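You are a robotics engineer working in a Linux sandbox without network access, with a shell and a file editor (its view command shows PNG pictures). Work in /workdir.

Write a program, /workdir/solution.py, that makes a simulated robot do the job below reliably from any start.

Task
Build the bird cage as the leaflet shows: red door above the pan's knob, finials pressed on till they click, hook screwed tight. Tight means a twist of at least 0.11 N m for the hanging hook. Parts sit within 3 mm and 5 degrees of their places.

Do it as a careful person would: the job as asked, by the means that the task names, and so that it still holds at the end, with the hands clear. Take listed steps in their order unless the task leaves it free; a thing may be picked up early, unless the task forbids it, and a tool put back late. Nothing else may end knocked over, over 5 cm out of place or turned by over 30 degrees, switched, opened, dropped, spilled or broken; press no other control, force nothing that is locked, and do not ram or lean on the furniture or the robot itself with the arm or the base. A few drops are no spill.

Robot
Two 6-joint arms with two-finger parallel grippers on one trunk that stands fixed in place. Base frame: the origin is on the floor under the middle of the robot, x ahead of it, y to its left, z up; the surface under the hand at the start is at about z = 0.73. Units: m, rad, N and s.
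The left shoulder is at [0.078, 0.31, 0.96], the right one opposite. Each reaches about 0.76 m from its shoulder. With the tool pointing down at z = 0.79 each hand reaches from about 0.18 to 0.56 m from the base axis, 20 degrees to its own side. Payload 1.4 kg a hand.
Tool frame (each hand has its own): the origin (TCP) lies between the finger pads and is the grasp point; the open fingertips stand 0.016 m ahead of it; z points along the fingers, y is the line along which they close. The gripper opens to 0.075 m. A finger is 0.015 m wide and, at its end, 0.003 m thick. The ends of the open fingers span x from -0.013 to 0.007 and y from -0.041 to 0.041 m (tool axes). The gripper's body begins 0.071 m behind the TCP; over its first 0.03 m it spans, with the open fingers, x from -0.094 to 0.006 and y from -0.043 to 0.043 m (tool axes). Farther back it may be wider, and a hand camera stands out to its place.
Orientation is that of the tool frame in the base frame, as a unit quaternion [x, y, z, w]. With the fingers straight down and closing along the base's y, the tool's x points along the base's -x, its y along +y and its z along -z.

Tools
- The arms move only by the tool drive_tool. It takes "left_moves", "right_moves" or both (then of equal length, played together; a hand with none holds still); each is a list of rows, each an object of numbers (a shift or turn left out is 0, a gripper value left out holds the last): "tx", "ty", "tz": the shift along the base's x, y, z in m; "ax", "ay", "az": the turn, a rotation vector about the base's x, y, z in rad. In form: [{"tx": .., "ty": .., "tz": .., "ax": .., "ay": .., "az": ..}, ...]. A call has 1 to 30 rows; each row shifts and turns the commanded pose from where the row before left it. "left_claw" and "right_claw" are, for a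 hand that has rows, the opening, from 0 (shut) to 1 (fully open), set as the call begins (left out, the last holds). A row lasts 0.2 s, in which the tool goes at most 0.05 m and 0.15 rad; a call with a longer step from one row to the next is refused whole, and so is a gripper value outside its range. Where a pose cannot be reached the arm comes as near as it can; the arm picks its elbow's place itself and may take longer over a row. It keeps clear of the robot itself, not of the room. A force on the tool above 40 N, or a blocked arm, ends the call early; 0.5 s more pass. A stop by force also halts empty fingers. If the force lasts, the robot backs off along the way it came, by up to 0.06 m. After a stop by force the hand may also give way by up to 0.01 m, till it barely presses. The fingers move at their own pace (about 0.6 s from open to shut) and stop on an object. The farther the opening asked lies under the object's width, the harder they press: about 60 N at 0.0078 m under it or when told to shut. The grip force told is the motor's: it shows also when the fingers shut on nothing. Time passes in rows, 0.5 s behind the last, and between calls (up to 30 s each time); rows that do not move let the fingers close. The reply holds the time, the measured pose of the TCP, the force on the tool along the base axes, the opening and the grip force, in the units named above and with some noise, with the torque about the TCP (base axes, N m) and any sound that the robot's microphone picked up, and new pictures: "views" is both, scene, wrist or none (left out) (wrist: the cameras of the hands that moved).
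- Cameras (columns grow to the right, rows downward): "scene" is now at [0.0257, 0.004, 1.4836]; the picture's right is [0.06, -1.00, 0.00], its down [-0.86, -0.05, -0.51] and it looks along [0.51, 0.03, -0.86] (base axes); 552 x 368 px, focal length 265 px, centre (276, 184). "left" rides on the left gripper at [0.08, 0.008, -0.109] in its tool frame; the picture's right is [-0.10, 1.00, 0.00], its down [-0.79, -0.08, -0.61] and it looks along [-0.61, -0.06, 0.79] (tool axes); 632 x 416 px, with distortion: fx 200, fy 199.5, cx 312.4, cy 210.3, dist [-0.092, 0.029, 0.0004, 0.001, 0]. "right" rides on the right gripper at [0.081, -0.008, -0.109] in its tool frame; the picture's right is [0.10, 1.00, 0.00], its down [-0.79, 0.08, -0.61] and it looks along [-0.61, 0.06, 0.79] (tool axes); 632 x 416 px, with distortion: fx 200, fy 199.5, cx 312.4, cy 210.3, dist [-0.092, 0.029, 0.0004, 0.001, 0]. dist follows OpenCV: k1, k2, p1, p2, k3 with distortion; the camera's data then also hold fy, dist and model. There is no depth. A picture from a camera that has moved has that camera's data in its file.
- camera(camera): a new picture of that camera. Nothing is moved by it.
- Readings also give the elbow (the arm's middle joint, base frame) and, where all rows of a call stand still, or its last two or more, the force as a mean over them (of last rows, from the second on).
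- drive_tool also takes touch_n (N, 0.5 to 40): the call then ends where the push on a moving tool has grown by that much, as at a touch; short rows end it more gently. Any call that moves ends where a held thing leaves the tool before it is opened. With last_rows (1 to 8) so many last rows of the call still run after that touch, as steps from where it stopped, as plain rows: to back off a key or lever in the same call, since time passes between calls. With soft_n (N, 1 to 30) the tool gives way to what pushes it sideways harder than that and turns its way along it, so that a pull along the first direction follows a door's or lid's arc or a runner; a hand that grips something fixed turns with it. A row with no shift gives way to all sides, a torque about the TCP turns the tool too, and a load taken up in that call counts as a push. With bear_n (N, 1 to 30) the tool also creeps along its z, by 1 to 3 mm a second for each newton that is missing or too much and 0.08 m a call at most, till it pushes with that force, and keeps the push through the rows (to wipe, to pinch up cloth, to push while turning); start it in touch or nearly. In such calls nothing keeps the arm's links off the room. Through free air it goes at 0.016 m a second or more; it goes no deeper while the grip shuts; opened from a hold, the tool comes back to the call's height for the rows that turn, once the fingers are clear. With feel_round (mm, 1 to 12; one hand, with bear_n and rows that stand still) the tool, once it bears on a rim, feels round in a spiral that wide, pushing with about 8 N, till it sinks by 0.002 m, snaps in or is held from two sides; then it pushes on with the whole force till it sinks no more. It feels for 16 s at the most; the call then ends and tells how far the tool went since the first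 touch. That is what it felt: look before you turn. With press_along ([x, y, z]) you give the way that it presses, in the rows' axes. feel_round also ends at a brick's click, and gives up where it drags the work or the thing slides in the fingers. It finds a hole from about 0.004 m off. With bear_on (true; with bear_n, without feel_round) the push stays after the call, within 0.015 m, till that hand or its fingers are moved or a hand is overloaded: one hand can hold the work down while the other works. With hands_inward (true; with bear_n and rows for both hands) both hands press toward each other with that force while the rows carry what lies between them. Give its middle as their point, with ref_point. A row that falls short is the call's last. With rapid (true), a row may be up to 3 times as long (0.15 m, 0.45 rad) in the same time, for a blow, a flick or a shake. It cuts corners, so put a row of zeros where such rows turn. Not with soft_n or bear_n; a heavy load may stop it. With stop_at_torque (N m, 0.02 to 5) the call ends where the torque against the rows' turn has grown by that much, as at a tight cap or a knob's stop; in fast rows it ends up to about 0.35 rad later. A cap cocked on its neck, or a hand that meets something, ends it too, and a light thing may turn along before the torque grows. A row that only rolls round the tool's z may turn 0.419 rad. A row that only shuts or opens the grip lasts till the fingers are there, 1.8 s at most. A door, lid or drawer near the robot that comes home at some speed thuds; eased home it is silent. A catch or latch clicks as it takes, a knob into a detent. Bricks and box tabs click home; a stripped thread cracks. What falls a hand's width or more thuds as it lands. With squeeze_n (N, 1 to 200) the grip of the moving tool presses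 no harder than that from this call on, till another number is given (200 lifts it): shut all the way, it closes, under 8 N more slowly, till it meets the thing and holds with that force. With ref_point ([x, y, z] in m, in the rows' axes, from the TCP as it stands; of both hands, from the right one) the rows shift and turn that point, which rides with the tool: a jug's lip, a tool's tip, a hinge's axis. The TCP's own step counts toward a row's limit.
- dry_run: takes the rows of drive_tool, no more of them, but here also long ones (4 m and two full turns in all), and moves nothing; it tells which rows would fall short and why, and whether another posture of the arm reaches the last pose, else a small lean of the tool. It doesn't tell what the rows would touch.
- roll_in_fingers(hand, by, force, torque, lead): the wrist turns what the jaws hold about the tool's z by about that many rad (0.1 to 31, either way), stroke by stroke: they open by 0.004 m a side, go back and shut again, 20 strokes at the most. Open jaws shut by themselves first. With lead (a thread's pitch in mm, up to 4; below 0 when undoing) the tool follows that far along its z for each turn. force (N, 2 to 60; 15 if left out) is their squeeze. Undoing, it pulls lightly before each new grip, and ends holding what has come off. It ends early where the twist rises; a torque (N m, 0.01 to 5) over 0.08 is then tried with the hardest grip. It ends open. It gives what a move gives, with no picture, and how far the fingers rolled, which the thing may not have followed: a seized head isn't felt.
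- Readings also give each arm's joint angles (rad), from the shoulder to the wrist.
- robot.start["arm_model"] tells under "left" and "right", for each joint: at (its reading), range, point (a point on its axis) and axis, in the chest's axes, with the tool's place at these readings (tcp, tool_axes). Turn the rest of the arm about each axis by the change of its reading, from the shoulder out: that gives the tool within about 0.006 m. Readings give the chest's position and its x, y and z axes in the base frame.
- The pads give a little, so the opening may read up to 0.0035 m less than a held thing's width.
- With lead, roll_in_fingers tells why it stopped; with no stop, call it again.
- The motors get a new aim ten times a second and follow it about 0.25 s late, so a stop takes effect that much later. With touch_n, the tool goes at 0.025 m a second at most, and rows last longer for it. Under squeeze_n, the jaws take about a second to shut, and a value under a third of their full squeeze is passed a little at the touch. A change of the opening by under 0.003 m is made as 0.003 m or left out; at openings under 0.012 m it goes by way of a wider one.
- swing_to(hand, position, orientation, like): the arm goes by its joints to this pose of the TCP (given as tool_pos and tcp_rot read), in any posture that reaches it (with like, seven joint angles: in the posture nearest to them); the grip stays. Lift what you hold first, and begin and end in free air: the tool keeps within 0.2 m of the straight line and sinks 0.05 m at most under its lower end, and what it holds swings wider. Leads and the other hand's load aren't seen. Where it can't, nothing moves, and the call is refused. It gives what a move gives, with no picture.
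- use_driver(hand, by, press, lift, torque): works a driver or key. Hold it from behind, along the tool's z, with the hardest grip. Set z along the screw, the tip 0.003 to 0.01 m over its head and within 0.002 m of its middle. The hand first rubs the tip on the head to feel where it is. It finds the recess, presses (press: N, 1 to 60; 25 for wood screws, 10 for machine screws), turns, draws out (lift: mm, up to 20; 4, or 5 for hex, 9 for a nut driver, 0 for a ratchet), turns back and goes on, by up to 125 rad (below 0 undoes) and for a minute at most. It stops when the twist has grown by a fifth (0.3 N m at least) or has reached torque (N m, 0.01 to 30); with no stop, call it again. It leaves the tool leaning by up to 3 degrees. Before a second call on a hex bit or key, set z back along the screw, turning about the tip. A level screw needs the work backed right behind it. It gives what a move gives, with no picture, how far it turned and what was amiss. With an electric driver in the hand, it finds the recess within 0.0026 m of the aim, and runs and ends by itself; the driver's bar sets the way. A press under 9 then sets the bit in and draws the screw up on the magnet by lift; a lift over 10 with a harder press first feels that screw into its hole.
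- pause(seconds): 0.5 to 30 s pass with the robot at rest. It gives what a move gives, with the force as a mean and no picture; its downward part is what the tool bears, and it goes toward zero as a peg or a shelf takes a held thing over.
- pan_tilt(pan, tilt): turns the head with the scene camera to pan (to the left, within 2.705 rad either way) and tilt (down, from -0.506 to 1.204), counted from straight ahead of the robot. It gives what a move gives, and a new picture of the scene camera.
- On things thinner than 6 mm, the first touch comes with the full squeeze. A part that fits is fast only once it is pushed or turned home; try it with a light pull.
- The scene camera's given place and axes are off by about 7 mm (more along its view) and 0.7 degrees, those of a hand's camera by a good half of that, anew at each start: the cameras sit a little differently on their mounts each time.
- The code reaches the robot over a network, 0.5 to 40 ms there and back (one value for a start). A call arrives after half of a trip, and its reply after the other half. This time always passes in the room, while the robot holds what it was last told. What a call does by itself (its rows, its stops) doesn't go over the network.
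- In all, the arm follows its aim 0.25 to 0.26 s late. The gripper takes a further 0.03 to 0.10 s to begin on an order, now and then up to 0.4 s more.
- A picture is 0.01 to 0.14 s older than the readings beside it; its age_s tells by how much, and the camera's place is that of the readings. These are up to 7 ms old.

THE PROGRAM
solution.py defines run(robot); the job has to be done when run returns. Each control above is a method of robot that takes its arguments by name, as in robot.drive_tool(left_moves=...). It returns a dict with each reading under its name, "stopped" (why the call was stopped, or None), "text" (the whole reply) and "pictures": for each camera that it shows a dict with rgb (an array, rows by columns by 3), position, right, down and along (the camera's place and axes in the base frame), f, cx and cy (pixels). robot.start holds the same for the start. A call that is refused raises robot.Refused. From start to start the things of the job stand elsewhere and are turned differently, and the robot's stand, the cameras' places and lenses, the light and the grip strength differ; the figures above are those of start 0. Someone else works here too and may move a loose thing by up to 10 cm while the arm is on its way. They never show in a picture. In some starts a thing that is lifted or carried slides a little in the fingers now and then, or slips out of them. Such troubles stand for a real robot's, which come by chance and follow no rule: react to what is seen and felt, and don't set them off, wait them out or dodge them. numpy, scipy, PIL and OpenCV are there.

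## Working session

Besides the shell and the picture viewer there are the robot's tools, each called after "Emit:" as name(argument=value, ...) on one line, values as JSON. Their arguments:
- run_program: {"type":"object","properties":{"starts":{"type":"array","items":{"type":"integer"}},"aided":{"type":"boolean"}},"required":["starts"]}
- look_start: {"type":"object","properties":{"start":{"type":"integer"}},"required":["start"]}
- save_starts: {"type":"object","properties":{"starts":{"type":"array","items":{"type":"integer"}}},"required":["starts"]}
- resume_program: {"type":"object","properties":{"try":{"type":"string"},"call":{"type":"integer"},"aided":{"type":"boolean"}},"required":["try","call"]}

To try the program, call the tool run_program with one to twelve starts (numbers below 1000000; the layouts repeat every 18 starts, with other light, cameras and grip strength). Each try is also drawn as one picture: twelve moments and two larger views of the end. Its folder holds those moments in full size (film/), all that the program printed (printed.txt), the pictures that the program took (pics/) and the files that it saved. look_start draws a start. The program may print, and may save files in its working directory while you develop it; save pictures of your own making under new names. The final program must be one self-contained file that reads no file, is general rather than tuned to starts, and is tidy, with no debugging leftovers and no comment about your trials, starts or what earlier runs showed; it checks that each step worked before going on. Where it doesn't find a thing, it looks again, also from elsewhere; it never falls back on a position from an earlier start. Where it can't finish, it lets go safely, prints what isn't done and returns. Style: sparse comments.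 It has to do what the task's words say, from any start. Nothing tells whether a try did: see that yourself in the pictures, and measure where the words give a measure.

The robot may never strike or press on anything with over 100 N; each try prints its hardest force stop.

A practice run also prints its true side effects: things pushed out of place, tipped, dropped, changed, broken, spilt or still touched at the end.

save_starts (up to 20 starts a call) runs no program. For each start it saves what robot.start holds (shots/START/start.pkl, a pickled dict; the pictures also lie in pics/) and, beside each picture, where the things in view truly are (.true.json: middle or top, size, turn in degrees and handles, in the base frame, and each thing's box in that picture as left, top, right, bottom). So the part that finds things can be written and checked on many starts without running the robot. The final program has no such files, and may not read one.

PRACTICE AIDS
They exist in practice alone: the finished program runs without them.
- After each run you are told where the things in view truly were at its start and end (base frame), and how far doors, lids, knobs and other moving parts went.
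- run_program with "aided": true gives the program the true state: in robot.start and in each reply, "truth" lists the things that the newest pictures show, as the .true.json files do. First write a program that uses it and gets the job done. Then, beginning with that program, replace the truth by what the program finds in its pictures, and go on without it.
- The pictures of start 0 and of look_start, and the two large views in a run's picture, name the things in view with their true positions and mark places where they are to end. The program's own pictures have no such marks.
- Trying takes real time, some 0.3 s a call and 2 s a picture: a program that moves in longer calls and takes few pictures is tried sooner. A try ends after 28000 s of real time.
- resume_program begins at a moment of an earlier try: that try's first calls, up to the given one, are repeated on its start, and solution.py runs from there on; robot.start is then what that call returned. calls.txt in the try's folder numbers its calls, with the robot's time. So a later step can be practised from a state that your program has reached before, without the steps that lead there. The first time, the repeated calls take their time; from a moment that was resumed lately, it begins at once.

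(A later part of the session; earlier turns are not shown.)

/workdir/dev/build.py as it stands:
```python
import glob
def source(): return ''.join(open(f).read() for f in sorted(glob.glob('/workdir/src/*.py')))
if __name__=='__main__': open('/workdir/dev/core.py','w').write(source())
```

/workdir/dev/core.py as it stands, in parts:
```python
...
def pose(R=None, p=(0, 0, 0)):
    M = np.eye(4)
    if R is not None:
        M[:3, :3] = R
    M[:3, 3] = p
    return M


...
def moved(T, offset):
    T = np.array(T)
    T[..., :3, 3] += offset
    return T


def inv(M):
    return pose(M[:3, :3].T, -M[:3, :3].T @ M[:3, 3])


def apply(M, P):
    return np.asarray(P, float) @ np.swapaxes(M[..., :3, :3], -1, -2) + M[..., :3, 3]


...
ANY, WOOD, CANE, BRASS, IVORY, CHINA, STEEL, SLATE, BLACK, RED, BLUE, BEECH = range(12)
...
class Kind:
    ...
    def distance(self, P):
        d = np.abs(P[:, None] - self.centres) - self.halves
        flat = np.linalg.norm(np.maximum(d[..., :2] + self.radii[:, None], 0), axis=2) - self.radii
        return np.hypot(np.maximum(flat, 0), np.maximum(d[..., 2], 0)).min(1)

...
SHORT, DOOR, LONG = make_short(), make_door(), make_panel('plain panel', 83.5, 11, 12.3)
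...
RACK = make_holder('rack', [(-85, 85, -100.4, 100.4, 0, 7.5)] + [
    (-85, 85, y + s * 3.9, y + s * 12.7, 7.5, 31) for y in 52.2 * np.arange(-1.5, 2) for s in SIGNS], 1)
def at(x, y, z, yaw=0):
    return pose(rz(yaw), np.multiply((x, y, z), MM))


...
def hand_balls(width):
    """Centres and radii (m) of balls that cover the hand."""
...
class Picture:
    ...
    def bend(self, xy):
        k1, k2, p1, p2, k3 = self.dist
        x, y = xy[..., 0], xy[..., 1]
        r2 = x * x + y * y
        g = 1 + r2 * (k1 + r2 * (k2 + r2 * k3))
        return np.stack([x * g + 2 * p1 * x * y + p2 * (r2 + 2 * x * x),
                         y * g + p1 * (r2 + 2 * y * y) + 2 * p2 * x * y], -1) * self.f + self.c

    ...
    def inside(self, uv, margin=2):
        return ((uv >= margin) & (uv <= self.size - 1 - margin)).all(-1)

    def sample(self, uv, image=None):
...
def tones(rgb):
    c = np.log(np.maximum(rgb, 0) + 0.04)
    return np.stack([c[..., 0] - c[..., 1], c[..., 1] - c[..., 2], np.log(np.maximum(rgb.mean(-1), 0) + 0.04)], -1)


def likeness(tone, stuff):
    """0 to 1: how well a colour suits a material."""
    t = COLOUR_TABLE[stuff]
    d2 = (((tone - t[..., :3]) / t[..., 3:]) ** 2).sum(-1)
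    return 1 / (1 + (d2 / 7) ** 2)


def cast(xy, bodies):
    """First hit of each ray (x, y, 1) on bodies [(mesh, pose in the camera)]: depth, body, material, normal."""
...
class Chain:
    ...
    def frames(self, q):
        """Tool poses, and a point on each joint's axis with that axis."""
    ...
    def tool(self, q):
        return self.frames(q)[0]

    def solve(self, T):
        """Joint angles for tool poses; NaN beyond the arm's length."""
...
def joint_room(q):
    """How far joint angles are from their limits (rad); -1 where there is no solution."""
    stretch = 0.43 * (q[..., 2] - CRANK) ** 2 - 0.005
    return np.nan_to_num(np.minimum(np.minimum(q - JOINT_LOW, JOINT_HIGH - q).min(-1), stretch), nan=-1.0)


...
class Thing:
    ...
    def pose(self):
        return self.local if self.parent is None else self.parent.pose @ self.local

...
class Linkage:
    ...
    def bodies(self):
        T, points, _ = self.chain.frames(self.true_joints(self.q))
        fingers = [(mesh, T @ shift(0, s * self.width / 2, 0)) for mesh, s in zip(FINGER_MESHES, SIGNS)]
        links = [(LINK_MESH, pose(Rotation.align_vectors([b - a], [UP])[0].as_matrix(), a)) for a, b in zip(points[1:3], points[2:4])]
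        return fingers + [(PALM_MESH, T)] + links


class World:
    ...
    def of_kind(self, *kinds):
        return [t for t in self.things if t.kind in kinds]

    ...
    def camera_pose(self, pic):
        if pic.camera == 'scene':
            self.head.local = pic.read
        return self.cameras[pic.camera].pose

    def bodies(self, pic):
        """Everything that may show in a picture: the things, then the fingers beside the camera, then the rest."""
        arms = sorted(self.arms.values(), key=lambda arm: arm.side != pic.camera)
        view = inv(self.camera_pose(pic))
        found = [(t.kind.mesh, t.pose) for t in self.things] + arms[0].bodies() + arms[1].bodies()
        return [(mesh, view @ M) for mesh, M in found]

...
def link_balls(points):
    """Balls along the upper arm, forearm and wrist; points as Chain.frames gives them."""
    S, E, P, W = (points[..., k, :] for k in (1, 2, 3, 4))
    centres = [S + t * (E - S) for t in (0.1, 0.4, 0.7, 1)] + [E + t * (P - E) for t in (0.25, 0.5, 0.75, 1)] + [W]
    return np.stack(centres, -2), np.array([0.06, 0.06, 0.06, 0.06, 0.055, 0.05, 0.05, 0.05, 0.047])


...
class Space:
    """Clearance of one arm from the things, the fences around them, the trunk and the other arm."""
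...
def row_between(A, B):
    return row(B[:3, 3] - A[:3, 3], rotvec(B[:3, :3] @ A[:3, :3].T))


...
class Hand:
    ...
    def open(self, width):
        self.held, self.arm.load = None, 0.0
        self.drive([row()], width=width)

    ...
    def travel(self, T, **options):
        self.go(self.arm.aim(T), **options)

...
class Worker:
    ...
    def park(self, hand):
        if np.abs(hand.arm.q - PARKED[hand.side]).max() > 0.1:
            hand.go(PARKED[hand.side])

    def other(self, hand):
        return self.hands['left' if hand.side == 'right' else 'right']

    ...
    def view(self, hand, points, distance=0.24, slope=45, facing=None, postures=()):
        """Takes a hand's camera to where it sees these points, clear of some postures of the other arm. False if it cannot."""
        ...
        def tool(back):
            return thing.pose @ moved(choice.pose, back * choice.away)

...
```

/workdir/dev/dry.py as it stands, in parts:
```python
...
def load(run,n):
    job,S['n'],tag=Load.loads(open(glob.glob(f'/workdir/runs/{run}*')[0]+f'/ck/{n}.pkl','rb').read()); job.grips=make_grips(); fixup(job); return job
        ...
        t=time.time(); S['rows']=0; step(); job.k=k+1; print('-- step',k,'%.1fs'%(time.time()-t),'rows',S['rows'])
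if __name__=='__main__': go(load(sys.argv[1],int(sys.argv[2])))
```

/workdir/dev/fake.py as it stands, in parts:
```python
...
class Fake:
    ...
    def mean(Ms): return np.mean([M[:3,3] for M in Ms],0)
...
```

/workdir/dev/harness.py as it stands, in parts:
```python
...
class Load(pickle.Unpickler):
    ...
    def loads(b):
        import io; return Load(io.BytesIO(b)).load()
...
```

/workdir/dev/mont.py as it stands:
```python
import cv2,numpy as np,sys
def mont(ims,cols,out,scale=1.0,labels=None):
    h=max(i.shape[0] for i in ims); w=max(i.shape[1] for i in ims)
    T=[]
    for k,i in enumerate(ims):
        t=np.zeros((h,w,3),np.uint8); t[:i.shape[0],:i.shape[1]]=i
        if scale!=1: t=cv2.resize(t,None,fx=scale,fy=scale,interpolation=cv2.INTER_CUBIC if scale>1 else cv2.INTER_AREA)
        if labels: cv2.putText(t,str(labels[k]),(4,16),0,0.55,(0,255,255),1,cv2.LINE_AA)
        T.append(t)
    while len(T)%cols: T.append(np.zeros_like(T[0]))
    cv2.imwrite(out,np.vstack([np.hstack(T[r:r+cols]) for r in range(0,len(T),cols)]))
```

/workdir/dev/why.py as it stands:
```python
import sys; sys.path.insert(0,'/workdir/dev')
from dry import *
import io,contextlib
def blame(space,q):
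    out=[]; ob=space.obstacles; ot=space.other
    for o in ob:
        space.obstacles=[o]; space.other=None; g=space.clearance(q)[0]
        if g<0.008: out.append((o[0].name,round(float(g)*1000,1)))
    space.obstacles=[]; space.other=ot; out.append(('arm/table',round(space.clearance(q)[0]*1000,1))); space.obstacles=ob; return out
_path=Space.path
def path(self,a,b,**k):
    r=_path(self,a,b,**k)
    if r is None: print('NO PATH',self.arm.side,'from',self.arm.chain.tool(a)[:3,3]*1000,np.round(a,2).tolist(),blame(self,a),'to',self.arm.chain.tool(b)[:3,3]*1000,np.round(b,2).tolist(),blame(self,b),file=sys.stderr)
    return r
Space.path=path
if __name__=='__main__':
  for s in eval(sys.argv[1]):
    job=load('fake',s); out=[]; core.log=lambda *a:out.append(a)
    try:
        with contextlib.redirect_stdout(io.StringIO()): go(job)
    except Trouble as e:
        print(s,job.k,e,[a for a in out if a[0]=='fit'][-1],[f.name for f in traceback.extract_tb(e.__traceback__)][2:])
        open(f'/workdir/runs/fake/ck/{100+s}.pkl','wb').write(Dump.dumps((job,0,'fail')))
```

```bash
cd /workdir && for s in 18 20; do echo "=== $s"; grep -v "drive_tool\|^\[[0-9]*\] see\|checkpoint\|  dip\|  slid\|  up" runs/019_start$s/trace.txt | cut -c1-150 | head -150; done
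```

```text
=== 18
[3] pan_tilt r 0 {'pan': 0.0, 'tilt': 1.05} t 7.4 F [-0.1, 0.5, -0.4] w 74.9
[13] fit pan left 0.03 tilt 20 [ 30.  -72.5  12. ] 0.0
[29] pan off [ 0.1  0.5  3.3 -0.1 -0.2  0.1]
[31] pan off [ 0.4 -0.1  2.6  0.1  0.1 -0.2]
[35] work pose [   400.      40.     727.9 277500. ] 0.47 0.47 -1.05
[43] slid [-7.1 12.   0.5  0.  -0.   2.3] [ 1.9  0.4 -0.5]
[45] slid [-5.1  5.8  0.4 -0.2 -0.   1.7] [3.1 2.4 0.9]
[47] slid [-0.6  1.9  0.6 -0.2 -0.   0. ] [ 0.4  0.8 -0.3]
[49] slid [ 2.9 -1.   0.9 -0.1  0.  -0.6] [ 0.4  2.7 -0.6]
[51] slid [ 1.5  0.2  1.  -0.  -0.  -0.7] [2.9 1.2 0.2]
[53] slid [ 1.5 -0.6  1.   0.  -0.  -0.6] [2.9 1.2 2.2]
[57] work pose [   400.      40.     729.4 277500. ] 0.47 0.47 0.46
[63] pan off [1.4 0.1 0.3 0.1 0.  0.2] [0.5 0.5 0.3 0.2 0.2 0.2]
[63] fit grate right 0.15 tilt 15 [40.   0.  12.5] -149.99999999999997
[77]    hover [-1. -1.] [-3.2 -0.9  3.3] [ 2.9 -2.7  0.4] [ 0.6  1.4 -1. ]
[82]    seen [-1.1  0.8 -8.4] [ 0.1 -0.5  0.4] [-0.2  1.5  2. ]
[84] down [ 0.5 -0.1  0.1  0.1 -0.4  0.3]
[88] seated grate [ 0.1 -0.1  0.1  0.   0.   0.5] [0.5 0.4 0.5 0.4 0.3 0.3]
[88] fit cup right 0.17 tilt 30 [ 0.  0. 27.] 0.0
[100]    hover [-1. -1.] [-0.6  0.4  0.2] [ 8.1 -7.8 -0.3] [0.5 0.9 0. ]
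[105]    seen [-0.8  0.9 -4.5] [-0.2  0.1 -0.4] [0.  0.  1.2]
[107] down [ 0.8  1.3  4.5  0.  -0.4 -0.2]
[110]    hover [-1.  1.] [-0.4 -0.8  1.9] [-8.1 -7.8  0.2] [ 1.   1.5 -0.1]
[115]    seen [-0.2 -0.2 -6.7] [ 0.1  0.2 -0. ] [ 0.6  1.1 -0.4]
[117] down [ 0.4  0.2  0.5 -0.3  0.2 -0.1]
[121] seated cup [ 0.2 -0.4  0.3 -0.2  0.4 -0.3] [0.8 0.5 0.6 0.7 0.8 1. ]
[121] fit cup right 0.11 tilt 45 [ 0.  0. 27.] -90.00000000000001
[134]    hover [-1. -1.] [-1.  -1.4  4.9] [ 8.4 -8.6  0. ] [-1.1 -1.3 -0.2]
[139]    seen [-0.4  1.7 -3.6] [-0.7 -0.3 -0.1] [ 1.2 -0.6  2.5]
[141] down [-1.6 -0.9  5.  -0.5  1.1 -0.2]
[144]    hover [-1.  1.] [-1.3 -2.6  7.2] [-8.3 -8.4  0.3] [-1.8 -0.5 -0.5]
[149]    seen [-0.8  1.2 -8. ] [ 0.2 -0.2 -0.2] [0.1 0.7 0.3]
[151] down [ 1.2 -0.4  0.8 -0.2 -0.2 -0.4]
[155] seated cup [ 1.6  0.1  1.5 -0.  -0.1 -0.5] [0.6 1.  0.5 0.8 0.7 1. ]
[155] fit post left 0.24 tilt 50 [  0.   0. 130.] -90.00000000000001
[168]    hover [-1. -1.] [-1.9 -1.8  5.9] [ 9.  -9.  -0.4] [ 0.6 -0.5 -0.5]
[173]    seen [  0.   -0.9 -13.4] [ 0.6 -0.1 -0. ] [-0.6  0.1 -0.8]
[175] down [-0.6 -0.1  0.3  0.   0.5  0.1]
[179] seated post [ 0.1 -0.3  0.8 -0.1  0.1 -0. ] [0.5 1.  0.8 0.7 0.2 0.7]
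[179] fit post left 0.24 tilt 50 [  0.   0. 130.] -90.00000000000001
[191]    hover [-1. -1.] [-0.8 -2.1  3.3] [ 9.1 -8.8 -0.1] [0.6 0.7 0.2]
[196]    seen [ 0.1 -1.2 -9.7] [ 0.5 -0.1 -0.3] [0.5 0.5 0.4]
[198] down [-1.   0.1  0.3  0.1 -0.  -0.2]
[202] seated post [-0.4 -0.1  0.7  0.  -0.1 -0.3] [0.5 1.  0.8 0.7 0.2 0.7]
[202] fit post left 0.24 tilt 40 [  0.   0. 130.] -90.00000000000001
[214]    hover [-1. -1.] [-0.8 -0.5  6. ] [ 8.7 -8.9 -0.2] [-0.4  0.  -0.6]
[219]    seen [  0.6  -0.5 -11.6] [ 0.6  0.  -0.2] [-0.3 -0.2 -1.1]
[221] down [ 0.1 -0.3  0.2 -0.1  0.3 -0.1]
[225] seated post [ 1.2 -1.1  0.3 -0.3 -0.2 -0.4] [0.5 0.9 0.6 0.6 0.2 0.7]
[225] fit post left 0.24 tilt 50 [  0.   0. 130.] 0.0
[239]    hover [-1. -1.] [-3.5  0.3  6.9] [ 9.2 -9.1 -0.6] [-0.5  0.6  0.2]
[244]    seen [ 0.8  0.7 -9. ] [-0.3  0.2  0.1] [ 0.7  0.4 -1.6]
[246] down [-0.1 -0.6  0.1  0.  -0.   0.4]
[250] seated post [ 0.2 -0.4  0.2  0.1 -0.2  0.4] [1.  0.5 0.8 0.2 0.7 0.7]
[250] fit short panel left 0.25 tilt 35 [-40.   0. 132.] 0.0
[258] relay [0.4 0.  0.9] -90.00000000000001
[277]    hover [-1.  1.] [-1.8 -3.5  3.1] [-9.9 -1.4  0.1] [0.3 1.4 0.3]
[283]    seen [ -3.1   3.  -14.8] [ 0.7 -1.1  0.1] [ 0.2 -0.4 -0.8]
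[286] down [ 0.3 -1.1  0.1 -0.1  0.  -0.2]
[291] seated short panel [-0.3 -0.9  0.6 -0.1  0.3 -0.2] [0.5 0.7 0.3 0.4 0.3 0.6]
[291] fit short panel left 0.1 tilt 55 [ 20.   0. 132.] 0.0
[307]    hover [-1.  1.] [-1.5 -3.1  4.1] [-9.7 -1.4 -0.2] [ 0.6 -0.5  0.3]
[313]    seen [ -0.1   2.9 -12.7] [ 1.1  0.4 -0.1] [ 0.8 -0.2 -1. ]
[316] down [-0.5 -0.7  0.2 -0.1  0.1  0.1]
[321] seated short panel [ 0.4 -0.4  0.4 -0.  -0.1  0.3] [0.6 0.6 0.5 0.4 0.4 0.6]
[321] fit perch left 0.18 tilt 15 [-20.   0.   0.] 0.0
[334] perch [ 1.8  1.3  1.6  0.2 -0.3 -0.2]
[336] perch [ 1.4  0.8  0.5  0.3 -0.1 -0.2]
[338] perch [ 1.7 -0.8  1.1 -0.2 -0.2 -0.1]
[340] down [ 0.2 -0.3  0.6 -0.   0.  -0.1]
[344] seated perch [ 0.2  0.2  0.9 -0.   0.2 -0.2] [0.6 0.5 0.9 0.8 0.8 0.5]
[344] fit perch left 0.18 tilt 15 [-20.   0.   0.] 0.0
[356] perch [ 0.6 -0.9 -1.  -0.2 -0.  -0.1]
[358] perch [ 0.1 -1.5 -0.9 -0.  -0.2 -0.2]
[360] perch [ 0.4 -1.  -1.4 -0.4 -0.1 -0. ]
[362] down [ 0.4 -1.2  0.2 -0.2  0.1 -0.2]
[366] seated perch [ 1.2 -1.4  0.5 -0.2  0.2 -0.5] [0.7 0.5 0.9 0.8 0.8 0.5]
[366] fit plain panel left 0.19 tilt 55 [  0.   0. 132.] 0.0
[381]    hover [-1. -1.] [0.3 0.1 4.3] [ 9.6 -1.1 -0.3] [ 0.4 -0.2 -0.1]
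[387]    seen [  1.5   1.3 -10.5] [-0.5  0.6  0.1] [-0.1  0.3  0.1]
[390] down [-0.1 -0.7 -0.3  0.2  0.2 -0.1]
[395] seated plain panel [0.5 0.3 0.3 1.  0.2 0.1] [0.7 0.6 0.4 0.5 0.3 0.6]
[395] fit door panel left 0.25 tilt 35 [-40.   0. 132.] 0.0
[403] TROUBLE the door panel slipped out
[405] pan_tilt r 0 {'pan': 0.0, 'tilt': 1.05} t 623.9 F [0.0, 0.3, 1.1] w 23.9
[405] find again door panel scene 0.4 [501.2 481.1 725.9]
[407] find again door panel left 0.43 [686.9 523.3 723.9]
[410] find again door panel left 0.59 [501.9 526.3 725.7]
[411] TROUBLE the door panel is nowhere to be seen
[412] pan_tilt r 0 {'pan': 0.0, 'tilt': 1.05} t 640.2 F [0.0, 0.3, 0.3] w 23.9
[412] find again door panel scene 0.41 [498.8 483.9 725.9]
[414] find again door panel left 0.43 [717.7 528.8 723.4]
[417] find again door panel left 0.64 [585.3 592.4 724.8]
[418] TROUBLE the door panel is nowhere to be seen
[419] pan_tilt r 0 {'pan': 0.0, 'tilt': 1.05} t 655.9 F [0.3, 0.2, -1.0] w 23.9
[419] find again door panel scene 0.41 [481.7 467.8 726.1]
[421] find again door panel left 0.45 [718.8 527.6 723.4]
[424] find again door panel left 0.64 [565.8 573.4 725. ]
[425] TROUBLE the door panel is nowhere to be seen
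[425] Traceback (most recent call last):
  File "solution.py", line 13, in run
             ~~~~~~~~~~~^^^^^^
  File "/workdir/dev/core.py", line 2393, in attempt
    self.recover()
    ~~~~~~~~~~~~^^
  File "/workdir/dev/core.py", line 1874, in recover
    raise Trouble(f'the {thing.kind.name} is nowhere to be seen')
core.Trouble: the door panel is nowhere to be seen

=== 20
[3] pan_tilt r 0 {'pan': 0.0, 'tilt': 1.05} t 7.0 F [0.3, 0.1, 0.0] w 75.1
[8] pan_tilt r 0 {'pan': 0.35, 'tilt': 0.95} t 26.0 F [-0.2, 0.0, 0.8] w 75.1
[15] pan_tilt r 0 {'pan': -0.35, 'tilt': 1.0} t 40.8 F [-0.2, 0.7, -0.4] w 75.1
[22] pan_tilt r 0 {'pan': 0.35, 'tilt': 1.05} t 56.7 F [0.3, 0.1, -0.4] w 75.1
[30] slid [-3.6  1.6 -2.3 -0.1  0.2 -1. ] [ 0.7 -0.1 -1.4]
[32] slid [ 1.2 -1.4 -2.   0.   0.1  0.5] [ 1.5  0.3 -1.4]
[34] slid [ 1.3 -0.7 -1.3  0.1  0.  -0.5] [ 0.5  0.1 -1.9]
[36] slid [ 1.9 -1.7 -1.   0.  -0.1 -0.5] [ 0.9 -0.6 -1.9]
[38] slid [ 0.  -0.5 -1.4 -0.  -0.  -0.5] [-1.2 -1.  -0.8]
[40] slid [-0.2 -0.5 -1.5  0.  -0.  -0.2] [-0.3 -0.8 -1.9]
[42] slid [-0.8 -0.1 -1.7 -0.1 -0.   0.1] [-0.7  0.  -2.4]
[44] slid [-2.8 -0.2 -2.1 -0.1 -0.   0.4] [ 1.6 -1.2 -2.9]
[46] slid [-1.9 -1.3 -2.3 -0.2 -0.   0.5] [-0.7 -0.8 -0.8]
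[58] slid [-1.3 -2.  -1.2 -0.2 -0.1  0.2] [-3.8  0.9  1.2]
[60] slid [-1.9 -1.5 -1.1 -0.1 -0.2  0.2] [-1.1  0.7 -0.6]
[64] fit pan left -0.05 tilt 20 [-45.  -72.5  12. ] 0.0
[80] pan off [ 0.7 -0.3  1.9  0.2 -0.2  0.1]
[82] pan off [ 1.   2.5  1.6  0.1 -0.1  0.1]
[86] work pose [   390.      70.     729.2 277500. ] 0.4 0.49 -1.07
[86] fit grate right 0.14 tilt 15 [-40.    0.   12.5] -59.99999999999999
[96] work pose [   370.      10.     730.2 270000. ] 0.49 0.49 -1.07
[104] slid [-4.5 15.3 -0.   0.1  0.   2.4] [ 2.  -0.1 -1.2]
[106] slid [-3.3  3.9 -0.3 -0.  -0.   1.2] [ 1.1  1.3 -0.2]
[108] slid [-0.3  3.  -0.5 -0.1 -0.1 -0.1] [ 1.6  1.2 -0.4]
[110] slid [ 0.7 -2.6 -0.4  0.  -0.1 -0.8] [ 0.7  1.7 -0.6]
[112] slid [ 0.5 -2.2 -0.3 -0.  -0.1 -0.3] [2.4 0.6 0.5]
[114] slid [ 0.9  0.4 -0.1 -0.1 -0.1  0. ] [ 2.7  1.1 -0.1]
[116] slid [ 0.6 -1.9 -0.3 -0.  -0.1 -0.3] [ 0.8 -0.1 -1.8]
[120] work pose [   370.     10.    731. 270000.] 0.49 0.49 0.48
[126] pan off [ 0.4 -0.2  0.2  0.1  0.  -0.1] [0.5 0.5 0.3 0.2 0.2 0.3]
[130]    hover [-1. -1.] [-3.8 -0.9  6.6] [ 2.8 -2.3  0.4] [ 0.2 -1.5 -0.6]
[135]    seen [-1.2 -2.4  2.6] [ 3.2 -2.3 -0. ] [0.3 0.1 0.1]
[138]    hover [-1.  1.] [-1.1  2.2  8.9] [ 3.2 -2.3 -0. ] [-0.1  0.3 -0.5]
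[143]    seen [-1.   2.4  8.8] [ 3.1 -2.3 -0. ] [0.1 0.2 0. ]
[146]    hover [1. 1.] [ 0.8  2.1 14.8] [ 3.1 -2.3 -0. ] [-0.2 -0.7  0.2]
[151]    seen [-0.5  3.2 12.8] [ 5.5 -3.7 -0.2] [-2.   0.1  2.5]
[154]    hover [ 1. -1.] [-1.8 -1.5 11.7] [ 6.3 -0.4 -0.6] [-0.6 -1.1 -0.5]
[159]    seen [-0.6 -2.  -6.1] [ 4.1 -0.  -0.2] [ 0.9 -0.4 -0.3]
[162]    hover [-1. -1.] [-1.4 -2.3  4.4] [ 3.1 -2.5  0.2] [ 0.4  0.6 -0.1]
[167]    seen [ 0.7  0.8 -2.9] [ 2.8 -2.2  0.1] [-0.4  0.3  0.6]
[170]    hover [-1.  1.] [ 0.9 -1.   2.7] [ 2.8 -2.2  0.1] [-1.1  0.2 -0.4]
[175]    seen [ 0.8 -0.9  2.4] [ 5.2 -0.4  0.1] [-1.5 -0.4  2.5]
[176] TROUBLE the grate does not go in
[181]    hover [-1. -1.] [-1.9 -0.8  6.8] [ 2.8 -2.3 -0.1] [ 0.   0.1 -0.6]
[186]    seen [ 0.4 -4.3 -6.9] [ 4.6  0.1 -0.2] [ 1.  -2.6  4.6]
[189]    hover [-1.  1.] [-1.1 -1.   3.2] [-2.5 -2.3  0.2] [ 0.2  0.9 -0.6]
[194]    seen [-0.2 -0.6 -5.9] [-0.   0.   0.2] [-0.1  0.5 -0.7]
[196] down [-0.   0.1  0.6 -0.   0.1  0.2]
[200] seated grate [ 0.6  0.4  0.6 -0.   0.3  0.1] [0.4 0.4 0.5 0.3 0.3 0.3]
[200] fit cup right 0.16 tilt 30 [ 0.  0. 27.] -75.00000000000003
[213]    hover [-1.  1.] [-0.4 -2.2  8.2] [-8.6 -8.   0.1] [ 0.1 -0.2 -0.1]
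[218]    seen [ 0.1  0.4 -8.4] [-0.3 -0.2  0.1] [0.5 0.6 2. ]
[220] down [ 0.4  0.2  0.7 -0.4  0.2 -0. ]
[224] seated cup [ 0.5  0.2  0.6 -0.5  0.3 -0. ] [0.6 0.8 0.6 0.8 0.7 1. ]
[224] fit cup right 0.12 tilt 45 [ 0.  0. 27.] -105.0
[238]    hover [-1. -1.] [-0.3  0.5  5.6] [ 8.6 -8.   0.1] [-1.  -1.   0.5]
[243]    seen [-0.7  1.3 -8.5] [ 0.4 -0.3 -0.1] [ 0.5 -0.2  0.4]
[245] down [-0.3 -1.4  0.4 -0.  -0.4 -0.1]
[249] seated cup [-1.1 -1.8  0.4 -0.1 -0.2 -0. ] [0.6 1.1 0.5 0.7 0.7 1. ]
[249] fit post left 0.24 tilt 40 [  0.   0. 130.] 0.0
[262]    hover [-1. -1.] [-3.5  0.3  3.2] [ 8.5 -8.7 -0.1] [ 1.8 -1.4 -0.7]
[267]    seen [ -0.1  -0.7 -11.3] [0.2 0.1 0.1] [-1.2 -0.9 -0.9]
[269] down [ 0.2  0.6  0.4  0.5 -0.  -0. ]
[273] seated post [ 1.3  0.7  0.3  0.  -0.5 -0. ] [1.  0.5 0.6 0.2 0.7 0.7]
[273] fit post left 0.24 tilt 50 [  0.   0. 130.] 0.0
[287]    hover [-1. -1.] [-2.2  3.9  4.4] [ 8.  -8.8 -0.1] [0.9 0.5 0.3]
[292]    seen [ 0.6 -0.8 -7.3] [0.1 0.1 0. ] [-1.3  0.1 -0.7]
[294] down [-0.7  0.3  0.6  0.1  0.2 -0. ]
[298] seated post [-0.5  0.8  0.7  0.   0.1  0.1] [1.1 0.5 0.8 0.2 0.8 0.7]
[298] fit post left 0.24 tilt 50 [  0.   0. 130.] 0.0
[311]    hover [-1. -1.] [-2.5 -1.4  2.5] [ 9.1 -8.9 -0.6] [ 0.6  0.5 -0.9]
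[316]    seen [ 1.   0.4 -9.3] [0.2 0.4 0. ] [ 0.5  0.8 -1.7]
[318] down [-0.5 -0.2  0.6  0.2  0.  -0. ]
[322] seated post [ 0.5 -0.5  0.5 -0.1 -0.4 -0.4] [1.  0.5 0.7 0.2 0.7 0.7]
[322] fit post left 0.24 tilt 50 [  0.   0. 130.] 0.0
[335]    hover [-1. -1.] [-4.8 -1.4  5.9] [ 9.1 -9.3 -0.7] [ 0.9 -0.7  0.2]
[340]    seen [-2.8 -0.3  0.8] [-0.1 -0.7  0.2] [-1.3  1.4  4. ]
[343]    hover [-1.  1.] [-3.4 -2.   4.5] [-8.8 -8.8 -0.1] [-0.7  0.   0.4]
[348]    seen [ 0.5  0.2 -7. ] [-0.1  0.1  0.1] [ 1.2  0.7 -0.6]
[350] down [-0.6  0.2  0.5  0.   0.1 -0. ]
[354] seated post [-0.6 -0.   0.3 -0.1  0.1  0.1] [1.  0.5 0.8 0.2 0.7 0.7]
[354] fit short panel left 0.25 tilt 35 [-40.   0. 132.] 0.0
[362] relay [ 0.3 -0.1  0.9] -90.00000000000001
[381]    hover [-1.  1.] [-0.3 -3.6  2. ] [-10.1  -1.5   0.1] [0.3 0.9 1.3]
[387]    seen [ -4.2   3.  -16.4] [ 0.8 -1.4  0.2] [ 0.3 -0.9 -0.8]
[390] down [ 0.7 -1.1  0.  -0.4  0.3  0. ]
[395] seated short panel [ 0.3 -0.1  0.5 -0.1 -0.1 -0.2] [0.6 0.6 0.5 0.4 0.4 0.5]
[395] fit short panel left 0.15 tilt 55 [ 20.   0. 132.] 0.0
[411]    hover [-1.  1.] [ 1.2 -0.7  2.5] [-9.2 -0.9 -0.1] [-0.1 -0.4  0. ]
[417]    seen [  1.2   4.8 -12.2] [1.1 0.9 0. ] [-0.2  2.1 -0.3]
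[420] down [-0.7 -0.5  0.2 -0.2  0.5  0.1]
[425] seated short panel [-0.8 -0.9  0.7 -0.1  1.1  0.4] [0.6 0.7 0.6 0.5 0.4 0.6]
[425] fit perch left 0.2 tilt 15 [0. 0. 0.] 180.0
[438] perch [ 0.8 -2.   0.9  0.  -0.2 -0.1]
[440] perch [ 1.1 -2.5 -0.1 -0.2 -0.2 -0.1]
[442] perch [ 0.8 -1.3 -1.3 -0.1  0.1 -0. ]
[444] down [-0.3  0.1 -0.  -0.3  0.2 -0.2]
[448] seated perch [-0.1  0.1  0.2 -0.3  0.5 -0.3] [0.6 0.5 0.9 0.8 0.8 0.4]
[448] fit perch left 0.2 tilt 15 [20.  0.  0.] 180.0
[460] perch [-0.1  1.9  1.   0.3 -0.2 -0. ]
[462] perch [-0.6 -0.4  0.6 -0.  -0.  -0.1]
[464] perch [-1.1  0.7 -1.7 -0.3  0.   0. ]
[466] down [-0.3 -0.7  0.  -0.1 -0.  -0.1]
[470] seated perch [-0.7 -0.5  0.2 -0.1  0.2 -0.1] [0.7 0.5 0.9 0.8 0.8 0.6]
[470] fit plain panel left 0.18 tilt 55 [  0.   0. 132.] 0.0
[485]    hover [-1. -1.] [-2.2 -1.1  3.2] [ 9.9 -1.4  0. ] [-0.8  0.2  0.7]
[491]    seen [-0.3  0.7 -9.7] [-0.5  0.2  0. ] [ 1.  -0.3 -0.3]
[494] down [-0.5  0.1 -0.2  0.2  0.1  0.1]
[499] seated plain panel [-0.1  0.5  0.   0.5 -0.  -0.1] [0.5 0.5 0.4 0.5 0.3 0.6]
[499] Traceback (most recent call last):
  File "solution.py", line 13, in run
             ~~~~~~~~~~~^^^^^^
  File "/workdir/dev/core.py", line 2394, in attempt
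    return step()
  File "/workdir/dev/core.py", line 2359, in fit_next
    thing = min(loose, key=lambda t: (t.home is None, abs(t.pose[1, 3])))
ValueError: min() iterable argument is empty
```

```bash
cd /workdir && grep -h "^\[\(39[6-9]\|40[0-5]\)\]" runs/019_start18/trace.txt | cut -c1-300; sed -n '/^40[0-4]/p' runs/019_start18/calls.txt | cut -c1-200; ls runs/019_start18/ runs/019_start18/film | head -40; cat dev/ov.py; python3 dev/ov.py 019_start18 "[399,401,407,410]" 2 0.55
```

```text
[396] drive_tool r 16  t 608.0 F [-0.3, 0.2, 0.2] w 23.9
[397] drive_tool l 19 {'left_claw': 0.32} t 612.4 F [0.4, -1.3, -0.5] w 23.9
[398] see left inn 0.3 0.11 rack:0.84/576 [-0.1 -0.   0.  -0.  -0.   0. ] door panel:0.95/73 [ 0.  0.  0.  0. -0. -0.]
[399] drive_tool l 4  t 614.0 F [0.0, 0.3, 0.6] w 23.9
[400] see left inn 1.6 0.22 door panel:0.88/81 [ 0.  0. -0.  0. -0. -0.]
[401] drive_tool l 6  t 616.0 F [-0.7, 0.1, 0.6] w 23.9
[402] drive_tool l 1 {'squeeze_n': 200, 'left_claw': 0.0} t 616.9 F [-0.1, 0.6, 0.2] w 5.2
[403] drive_tool l 7  t 618.8 F [0.6, -0.4, -1.0] w 0.0 stopped in row 7 (left hand): the held thing left the tool; the commanded pose is now the measured one
[403] TROUBLE the door panel slipped out
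[403] == checkpoint trouble real 804
[404] drive_tool l 17  t 622.9 F [-0.4, -0.7, -0.3] w 0.0
[405] pan_tilt r 0 {'pan': 0.0, 'tilt': 1.05} t 623.9 F [0.0, 0.3, 1.1] w 23.9
[405] see scene inn 2.1 0.12
[405] find again door panel scene 0.4 [501.2 481.1 725.9]
400 614.0 s camera
401 616.0 s drive_tool
402 616.9 s drive_tool
403 618.8 s drive_tool
404 622.9 s drive_tool
runs/019_start18/:
calls.txt
ck
film
film.png
ov
pics
printed.txt
solution.py
trace.txt

runs/019_start18/film:
00_0s.png
01_26s.png
02_63s.png
03_92s.png
04_120s.png
05_181s.png
06_231s.png
07_325s.png
08_402s.png
09_503s.png
10_640s.png
11_671s.png
import sys,glob,cv2; sys.path.insert(0,'/workdir/dev')
from mont import mont
d=sorted(glob.glob(f'/workdir/runs/{sys.argv[1]}*'))[0]; idx=eval(sys.argv[2]); cols=int(sys.argv[3]); sc=float(sys.argv[4]); c=eval(sys.argv[5]) if len(sys.argv)>5 else (0,900,0,1300)
idx=[i for i in idx if glob.glob(f'{d}/ov/{i}.jpg')]
mont([cv2.imread(f'{d}/ov/{i}.jpg')[c[0]:c[1],c[2]:c[3]] for i in idx],cols,'/workdir/v/a.png',sc,idx)
```

View /workdir/v/a.png

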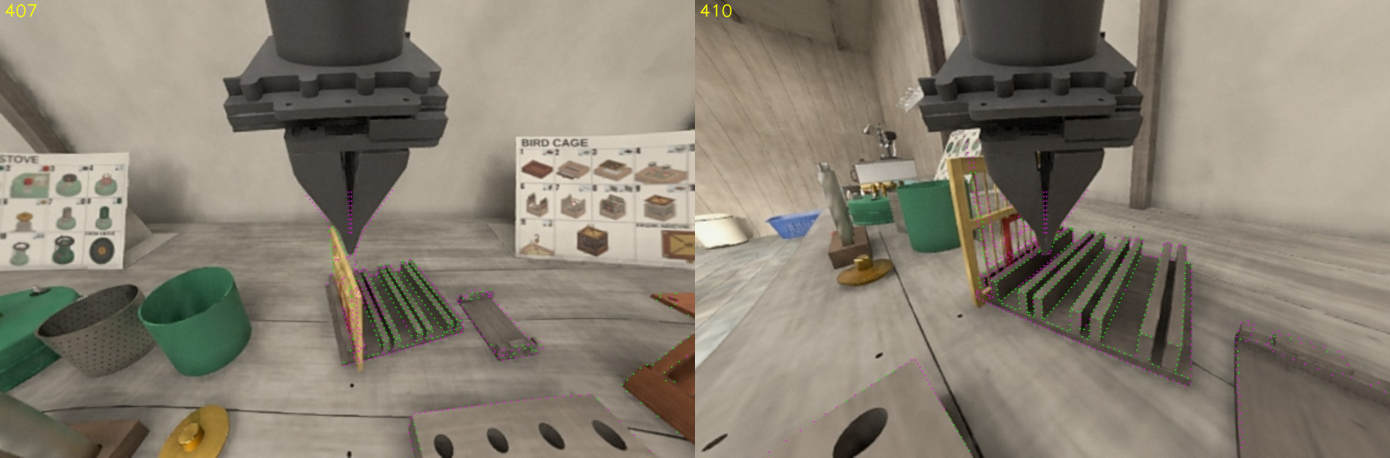

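```bash
cd /workdir && cat > dev/x7.py <<'E'
import sys; sys.path.insert(0,'/workdir/dev')
from why import *
for run,n,side in (('019_start21',51,'right'),('019_start21',83,'left'),('019_start19',128,'right'),('019_start21',140,'right')):
    job=load(run,n); h=job.hands[side]; T,P,_=h.arm.chain.frames(h.arm.q); sp=Space(job.world,h.arm,h.arm.width)
    hb=hand_balls(h.arm.width); C=np.r_[apply(T,hb[:,:3]),link_balls(P)[0]]; R=np.r_[hb[:,3],link_balls(P)[1]]
    g=TRUNK.distance(C)-R; k=g[:-6].argmin()
    print(run,n,'tcp',T[:3,3]*1000,'trunk gap hand %.0f at'%(g[k]*1000),C[k]*1000,R[k],'links',g[-9:]*1000)
    D=cdist(C,sp.other[0])-R[:,None]-sp.other[1]; i,j=np.unravel_index(D.argmin(),D.shape); print('   other gap %.0f'%(D.min()*1000),C[i]*1000,R[i],sp.other[0][j]*1000,sp.other[1][j])
job=load('019_start20',499)
for t,(v,_) in job.votes.items(): print(t.kind.name,{(k.name[:5],y):round(float(s),1) for (k,y),s in v.items()})
for r,n in (('019_start18',13),('019_start19',13),('019_start21',13)):
  for t,(v,_) in load(r,n).votes.items(): print(r,t.kind.name,{(k.name[:5],y):round(float(s),1) for (k,y),s in v.items()})
E
python3 dev/x7.py; grep -h "^\[\([0-9]\|1[0-9]\|2[0-3]\)\]" runs/019_start20/trace.txt | grep -v drive | cut -c1-100;  python3 dev/ov.py 019_start20 "[3,5,7,10,13,17,20,22]" 3 0.36
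```

```text
019_start21 51 tcp [ 256.2 -156.7  810. ] trunk gap hand 1 at [  78.  -287.9  986.3] 0.06 links [  1.3  80.4 159.4 159.4 144.4 139.  129.8 109.6  77.8]
   other gap 385 [282.5 -94.1 911.5] 0.01 [ 68.3 301.3 983.7] 0.06
019_start21 83 tcp [212.6  49.2 804.1] trunk gap hand 0 at [ 74.6 276.9 985.4] 0.06 links [  0.4  76.5 120.6 103.9  77.9  63.9  63.3  81.2  39.2]
   other gap 247 [193.3 -19.3 903.3] 0.01 [  68.8 -300.   983.9] 0.06
019_start19 128 tcp [380.2  10.4 806. ] trunk gap hand -6 at [  87.7 -273.8  979. ] 0.06 links [ -6.   51.8 103.6 101.5 123.4 160.2 185.  205.  194.2]
   other gap 18 [311.7 -74.7 895.9] 0.022 [293.7 -29.8 909. ] 0.01
019_start21 140 tcp [363.   21.5 806.7] trunk gap hand -5 at [  86.7 -273.7  979.8] 0.06 links [ -5.2  54.3 102.1  97.3 116.2 150.8 177.5 194.2 183.3]
   other gap 26 [298.7 -70.2 893.3] 0.022 [279.4 -16.6 906.5] 0.01
base {('base', 0): 1210.6, ('base', 180): 1230.9}
short panel {('short', 0): 203.1, ('short', 180): 163.0, ('plain', 0): -25.4, ('door ', 0): -38.9}
short panel {('short', 0): 157.2, ('short', 180): 132.9, ('plain', 0): -20.6, ('door ', 0): -24.1}
plain panel {('short', 0): 17.6, ('short', 180): 13.9, ('plain', 0): 145.0, ('door ', 0): 137.3}
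plain panel {('short', 0): 38.4, ('short', 180): 46.2, ('plain', 0): 209.3, ('door ', 0): 208.8}
019_start18 base {('base', 0): 743.7, ('base', 180): 819.0}
019_start18 short panel {('short', 0): 133.7, ('short', 180): 87.9, ('plain', 0): 45.3, ('door ', 0): 37.5}
019_start18 short panel {('short', 0): 78.3, ('short', 180): 59.3, ('plain', 0): 10.4, ('door ', 0): 6.9}
019_start18 plain panel {('short', 0): 20.2, ('short', 180): 12.7, ('plain', 0): 58.8, ('door ', 0): 52.1}
019_start18 door panel {('short', 0): 15.5, ('short', 180): 13.9, ('plain', 0): 62.2, ('door ', 0): 64.5}
019_start19 base {('base', 0): 953.7, ('base', 180): 896.6}
019_start19 short panel {('short', 0): 119.7, ('short', 180): 71.6, ('plain', 0): 33.4, ('door ', 0): 19.5}
019_start19 short panel {('short', 0): 86.2, ('short', 180): 49.4, ('plain', 0): 11.8, ('door ', 0): 4.8}
019_start19 plain panel {('short', 0): 36.5, ('short', 180): 32.8, ('plain', 0): 94.7, ('door ', 0): 91.8}
019_start19 door panel {('short', 0): 40.2, ('short', 180): 37.7, ('plain', 0): 130.6, ('door ', 0): 130.9}
019_start21 base {('base', 0): 1045.5, ('base', 180): 970.0}
019_start21 short panel {('short', 0): 129.0, ('short', 180): 91.6, ('plain', 0): 5.8, ('door ', 0): -5.4}
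019_start21 short panel {('short', 0): 63.9, ('short', 180): 51.9, ('plain', 0): -4.3, ('door ', 0): -13.0}
019_start21 door panel {('short', 0): 26.6, ('short', 180): 18.6, ('plain', 0): 75.7, ('door ', 0): 76.5}
019_start21 plain panel {('short', 0): 40.3, ('short', 180): 42.6, ('plain', 0): 158.8, ('door ', 0): 156.1}
[3] pan_tilt r 0 {'pan': 0.0, 'tilt': 1.05} t 7.0 F [0.3, 0.1, 0.0] w 75.1
[3] see scene inn 1.2 0.25
[5] see left inn 7.6 3.19
[5] see left inn 0.7 0.11
[7] see right inn 9.5 2.42
[7] see right inn 1.0 0.11
[8] pan_tilt r 0 {'pan': 0.35, 'tilt': 0.95} t 26.0 F [-0.2, 0.0, 0.8] w 75.1
[8] see scene inn 6.4 0.70
[10] see left inn 8.2 0.48
[10] see left inn 1.7 0.12
[13] see right inn 3.5 0.51
[13] see right inn 0.4 0.05
[15] pan_tilt r 0 {'pan': -0.35, 'tilt': 1.0} t 40.8 F [-0.2, 0.7, -0.4] w 75.1
[15] see scene inn 2.3 0.15
[17] see left inn 1.7 0.80
[17] see left inn 0.5 0.06
[20] see right inn 1.5 0.40
[20] see right inn 0.1 0.03
[22] pan_tilt r 0 {'pan': 0.35, 'tilt': 1.05} t 56.7 F [0.3, 0.1, -0.4] w 75.1
[22] see scene inn 1.8 0.12
[22] == checkpoint step 0 done real 69
```

View /workdir/v/a.png

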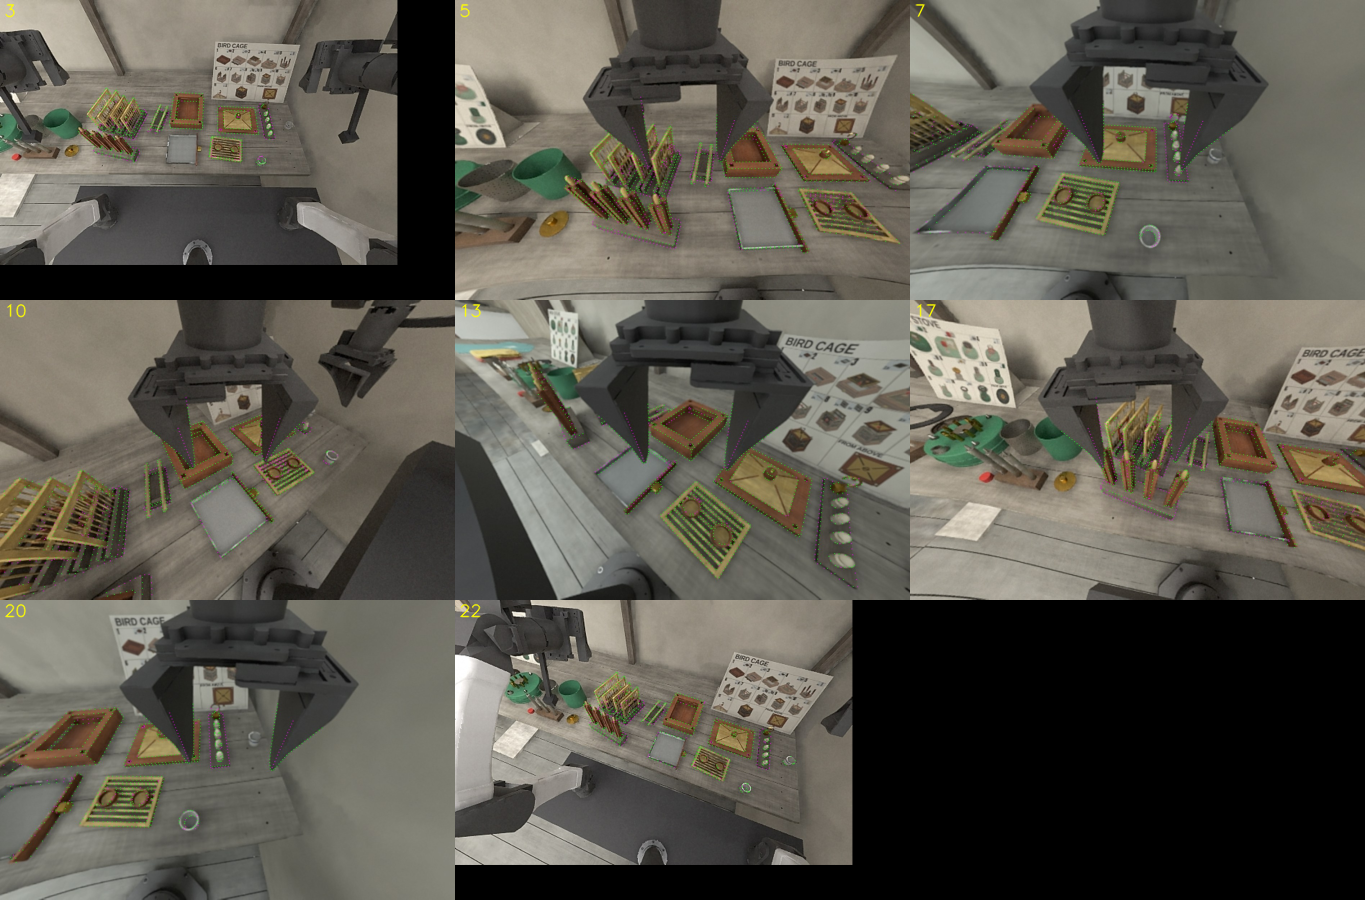

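```bash
cd /workdir && cat > dev/x8.py <<'E'
import sys; sys.path.insert(0,'/workdir/dev')
from dry import *
def loadpic(run,n):
    w,cam,data,watch=Load.loads(pickle.load(open(f'/workdir/runs/{run}/ov/{n}.pkl','rb'))); return w,Picture(cam,data),watch
def tint(w,pic,thing):
    mesh=thing.kind.mesh; view=inv(w.camera_pose(pic))
    marks=mesh.quads[np.isin(mesh.stuff,(RED,WOOD))]
    if not len(marks): return 0,0
    P=apply(view@thing.pose,marks.reshape(-1,3)); xy=P[:,:2]/np.maximum(P[:,2:],.01); low,high=np.clip((xy.min(0),xy.max(0)),-1.6,1.6)
    xy=np.stack(np.meshgrid(*(np.arange(a,b,1.5/pic.f[0]) for a,b in zip(low,high))),-1).reshape(-1,2)
    _,body,stuff,_=cast(xy,w.bodies(pic)); uv=pic.bend(xy); k=(body==w.things.index(thing))&np.isin(stuff,(RED,WOOD))&pic.inside(uv)
    if not k.any(): return 0,0
    l=likeness(tones(pic.sample(uv[k])),stuff[k]); return k.sum(),l.mean()
if __name__=='__main__':
  for run in sys.argv[1].split():
    print(run)
    for f in sorted(int(os.path.basename(f)[:-4]) for f in glob.glob(f'/workdir/runs/{run}/ov/*.pkl')):
        w,pic,watch=loadpic(run,f)
        if not(f<23 or any(t.kind is RACK for t in watch)): continue
        L=[t for t in w.of_kind(LONG,DOOR) if not t.seated]
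        if not L: continue
        _see=harness._see; _see(w,pic,watch); out=[]
        for t in L:
            for u in L: u.kind=LONG
            t.kind=DOOR; out.append('%4d %.2f'%tint(w,pic,t))
        for t in w.of_kind(SHORT):
            if t.seated: continue
            a=tint(w,pic,t); t.local=t.local@at(0,0,0,180); out.append('   %4d %.2f/%4d %.2f'%(a+tint(w,pic,t))); t.local=t.local@at(0,0,0,180)
        print(f,pic.camera,*out)
E
python3 dev/x8.py "019_start18 019_start20 019_start21" 2>&1 | grep -v "right"
```

```text
019_start18
3 scene   31 0.30   31 0.42       4 0.45/  30 0.34       4 0.41/  33 0.32
5 left    0 0.00   22 0.63      47 0.63/  38 0.21       0 0.00/  48 0.28
9 left  241 0.26   47 0.47      20 0.63/ 147 0.33      39 0.47/ 206 0.35
15 left   48 0.28    0 0.00      77 0.51/ 259 0.33      15 0.40/ 154 0.35
17 left   18 0.30    0 0.00      87 0.57/ 299 0.36       0 0.00/  18 0.37
21 left   45 0.30    0 0.00      84 0.57/ 281 0.34      14 0.54/ 113 0.38
252 left  333 0.25   86 0.27     232 0.79/ 171 0.17      21 0.45/ 266 0.31
294 left  466 0.27  197 0.63     714 0.86/ 405 0.15
368 left   55 0.23  451 0.46
398 left   28 0.41
019_start20
3 scene    3 0.16    9 0.39      14 0.44/  27 0.34      12 0.49/  16 0.24
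5 left   37 0.26   26 0.41      78 0.34/  23 0.41      19 0.60/  41 0.33
8 scene    0 0.00    0 0.00       2 0.37/   6 0.31       0 0.00/   1 0.38
10 left  164 0.25   24 0.18     123 0.59/ 239 0.31     131 0.64/  29 0.30
15 scene    3 0.26   16 0.32      19 0.40/  34 0.35      18 0.40/  16 0.32
17 left   54 0.30   43 0.48      28 0.53/  29 0.28       6 0.41/  61 0.31
22 scene    5 0.29    4 0.31      12 0.48/  25 0.34      13 0.48/  15 0.33
356 left  291 0.27  130 0.52     211 0.82/ 141 0.15      25 0.66/ 242 0.30
398 left  518 0.30  490 0.86     593 0.88/ 336 0.14
472 left  152 0.19  439 0.61
019_start21
3 scene   37 0.27   35 0.37       8 0.37/  36 0.36      12 0.49/  37 0.35
5 left   92 0.30   69 0.49       0 0.00/  75 0.29       3 0.50/  41 0.31
9 left    0 0.00    0 0.00     134 0.66/ 316 0.35       0 0.00/ 276 0.33
15 left    0 0.00    0 0.00      58 0.64/ 327 0.35       0 0.00/  39 0.35
17 left    0 0.00    0 0.00      38 0.67/ 170 0.32       0 0.00/   0 0.00
21 left    0 0.00    0 0.00      53 0.65/ 226 0.34       0 0.00/   0 0.00
```

```bash
cd /workdir && cat > dev/exp.py <<'E'
def experiment(job):
    rng=np.random.default_rng(0); out=[]
    for h in job.hands.values(): job.park(h)
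    def probe(h,T,d,tag):
        Ts=[moved(T,k*0.008*d) for k in range(29)]; Q=h.arm.chain.solve(np.array(Ts))
        if joint_room(Q[0])<0.1: return
        rows=[row_between(h.arm.chain.tool(h.arm.q),T)]+[row(0.008*d)]*28
        try: r=job.rig.robot.dry_run(**{h.side+'_moves':rows})
        except Exception as e: return log(e)
        out.append((tag,h.side,np.array(Ts),r['text'],job.other(h).arm.q.copy(),job.other(h).arm.width))
    h=job.hands['right']
    for k in range(330):
        T=pose(rz(rng.uniform(-50,100))@ry(-rng.uniform(0,65))@DOWN,(0.38,rng.uniform(-0.4,0.1),rng.uniform(0.745,1.0) if k%3==0 else rng.uniform(0.745,0.82)))
        probe(h,T,np.array([-1,0,0.]),'body')
    L=job.hands['left']
    for yaw,tilt in ((-45,30),(-90,55),(0,10),(-20,50)):
        L.travel(pose(rz(yaw)@ry(-tilt)@DOWN,(0.36,0.08,0.98)),width=0.03)
        for k in range(60):
            T=pose(rz(rng.uniform(-10,100))@ry(-rng.uniform(10,60))@DOWN,(rng.uniform(0.25,0.45),-0.16,rng.uniform(0.85,1.05)))
            probe(h,T,np.array([0,1,0.]),'arm')
    pickle.dump(out,open('probe.pkl','wb'))
E
echo "dict(exp=1)" > dev/cfg.txt
```

```text
(no output)
```

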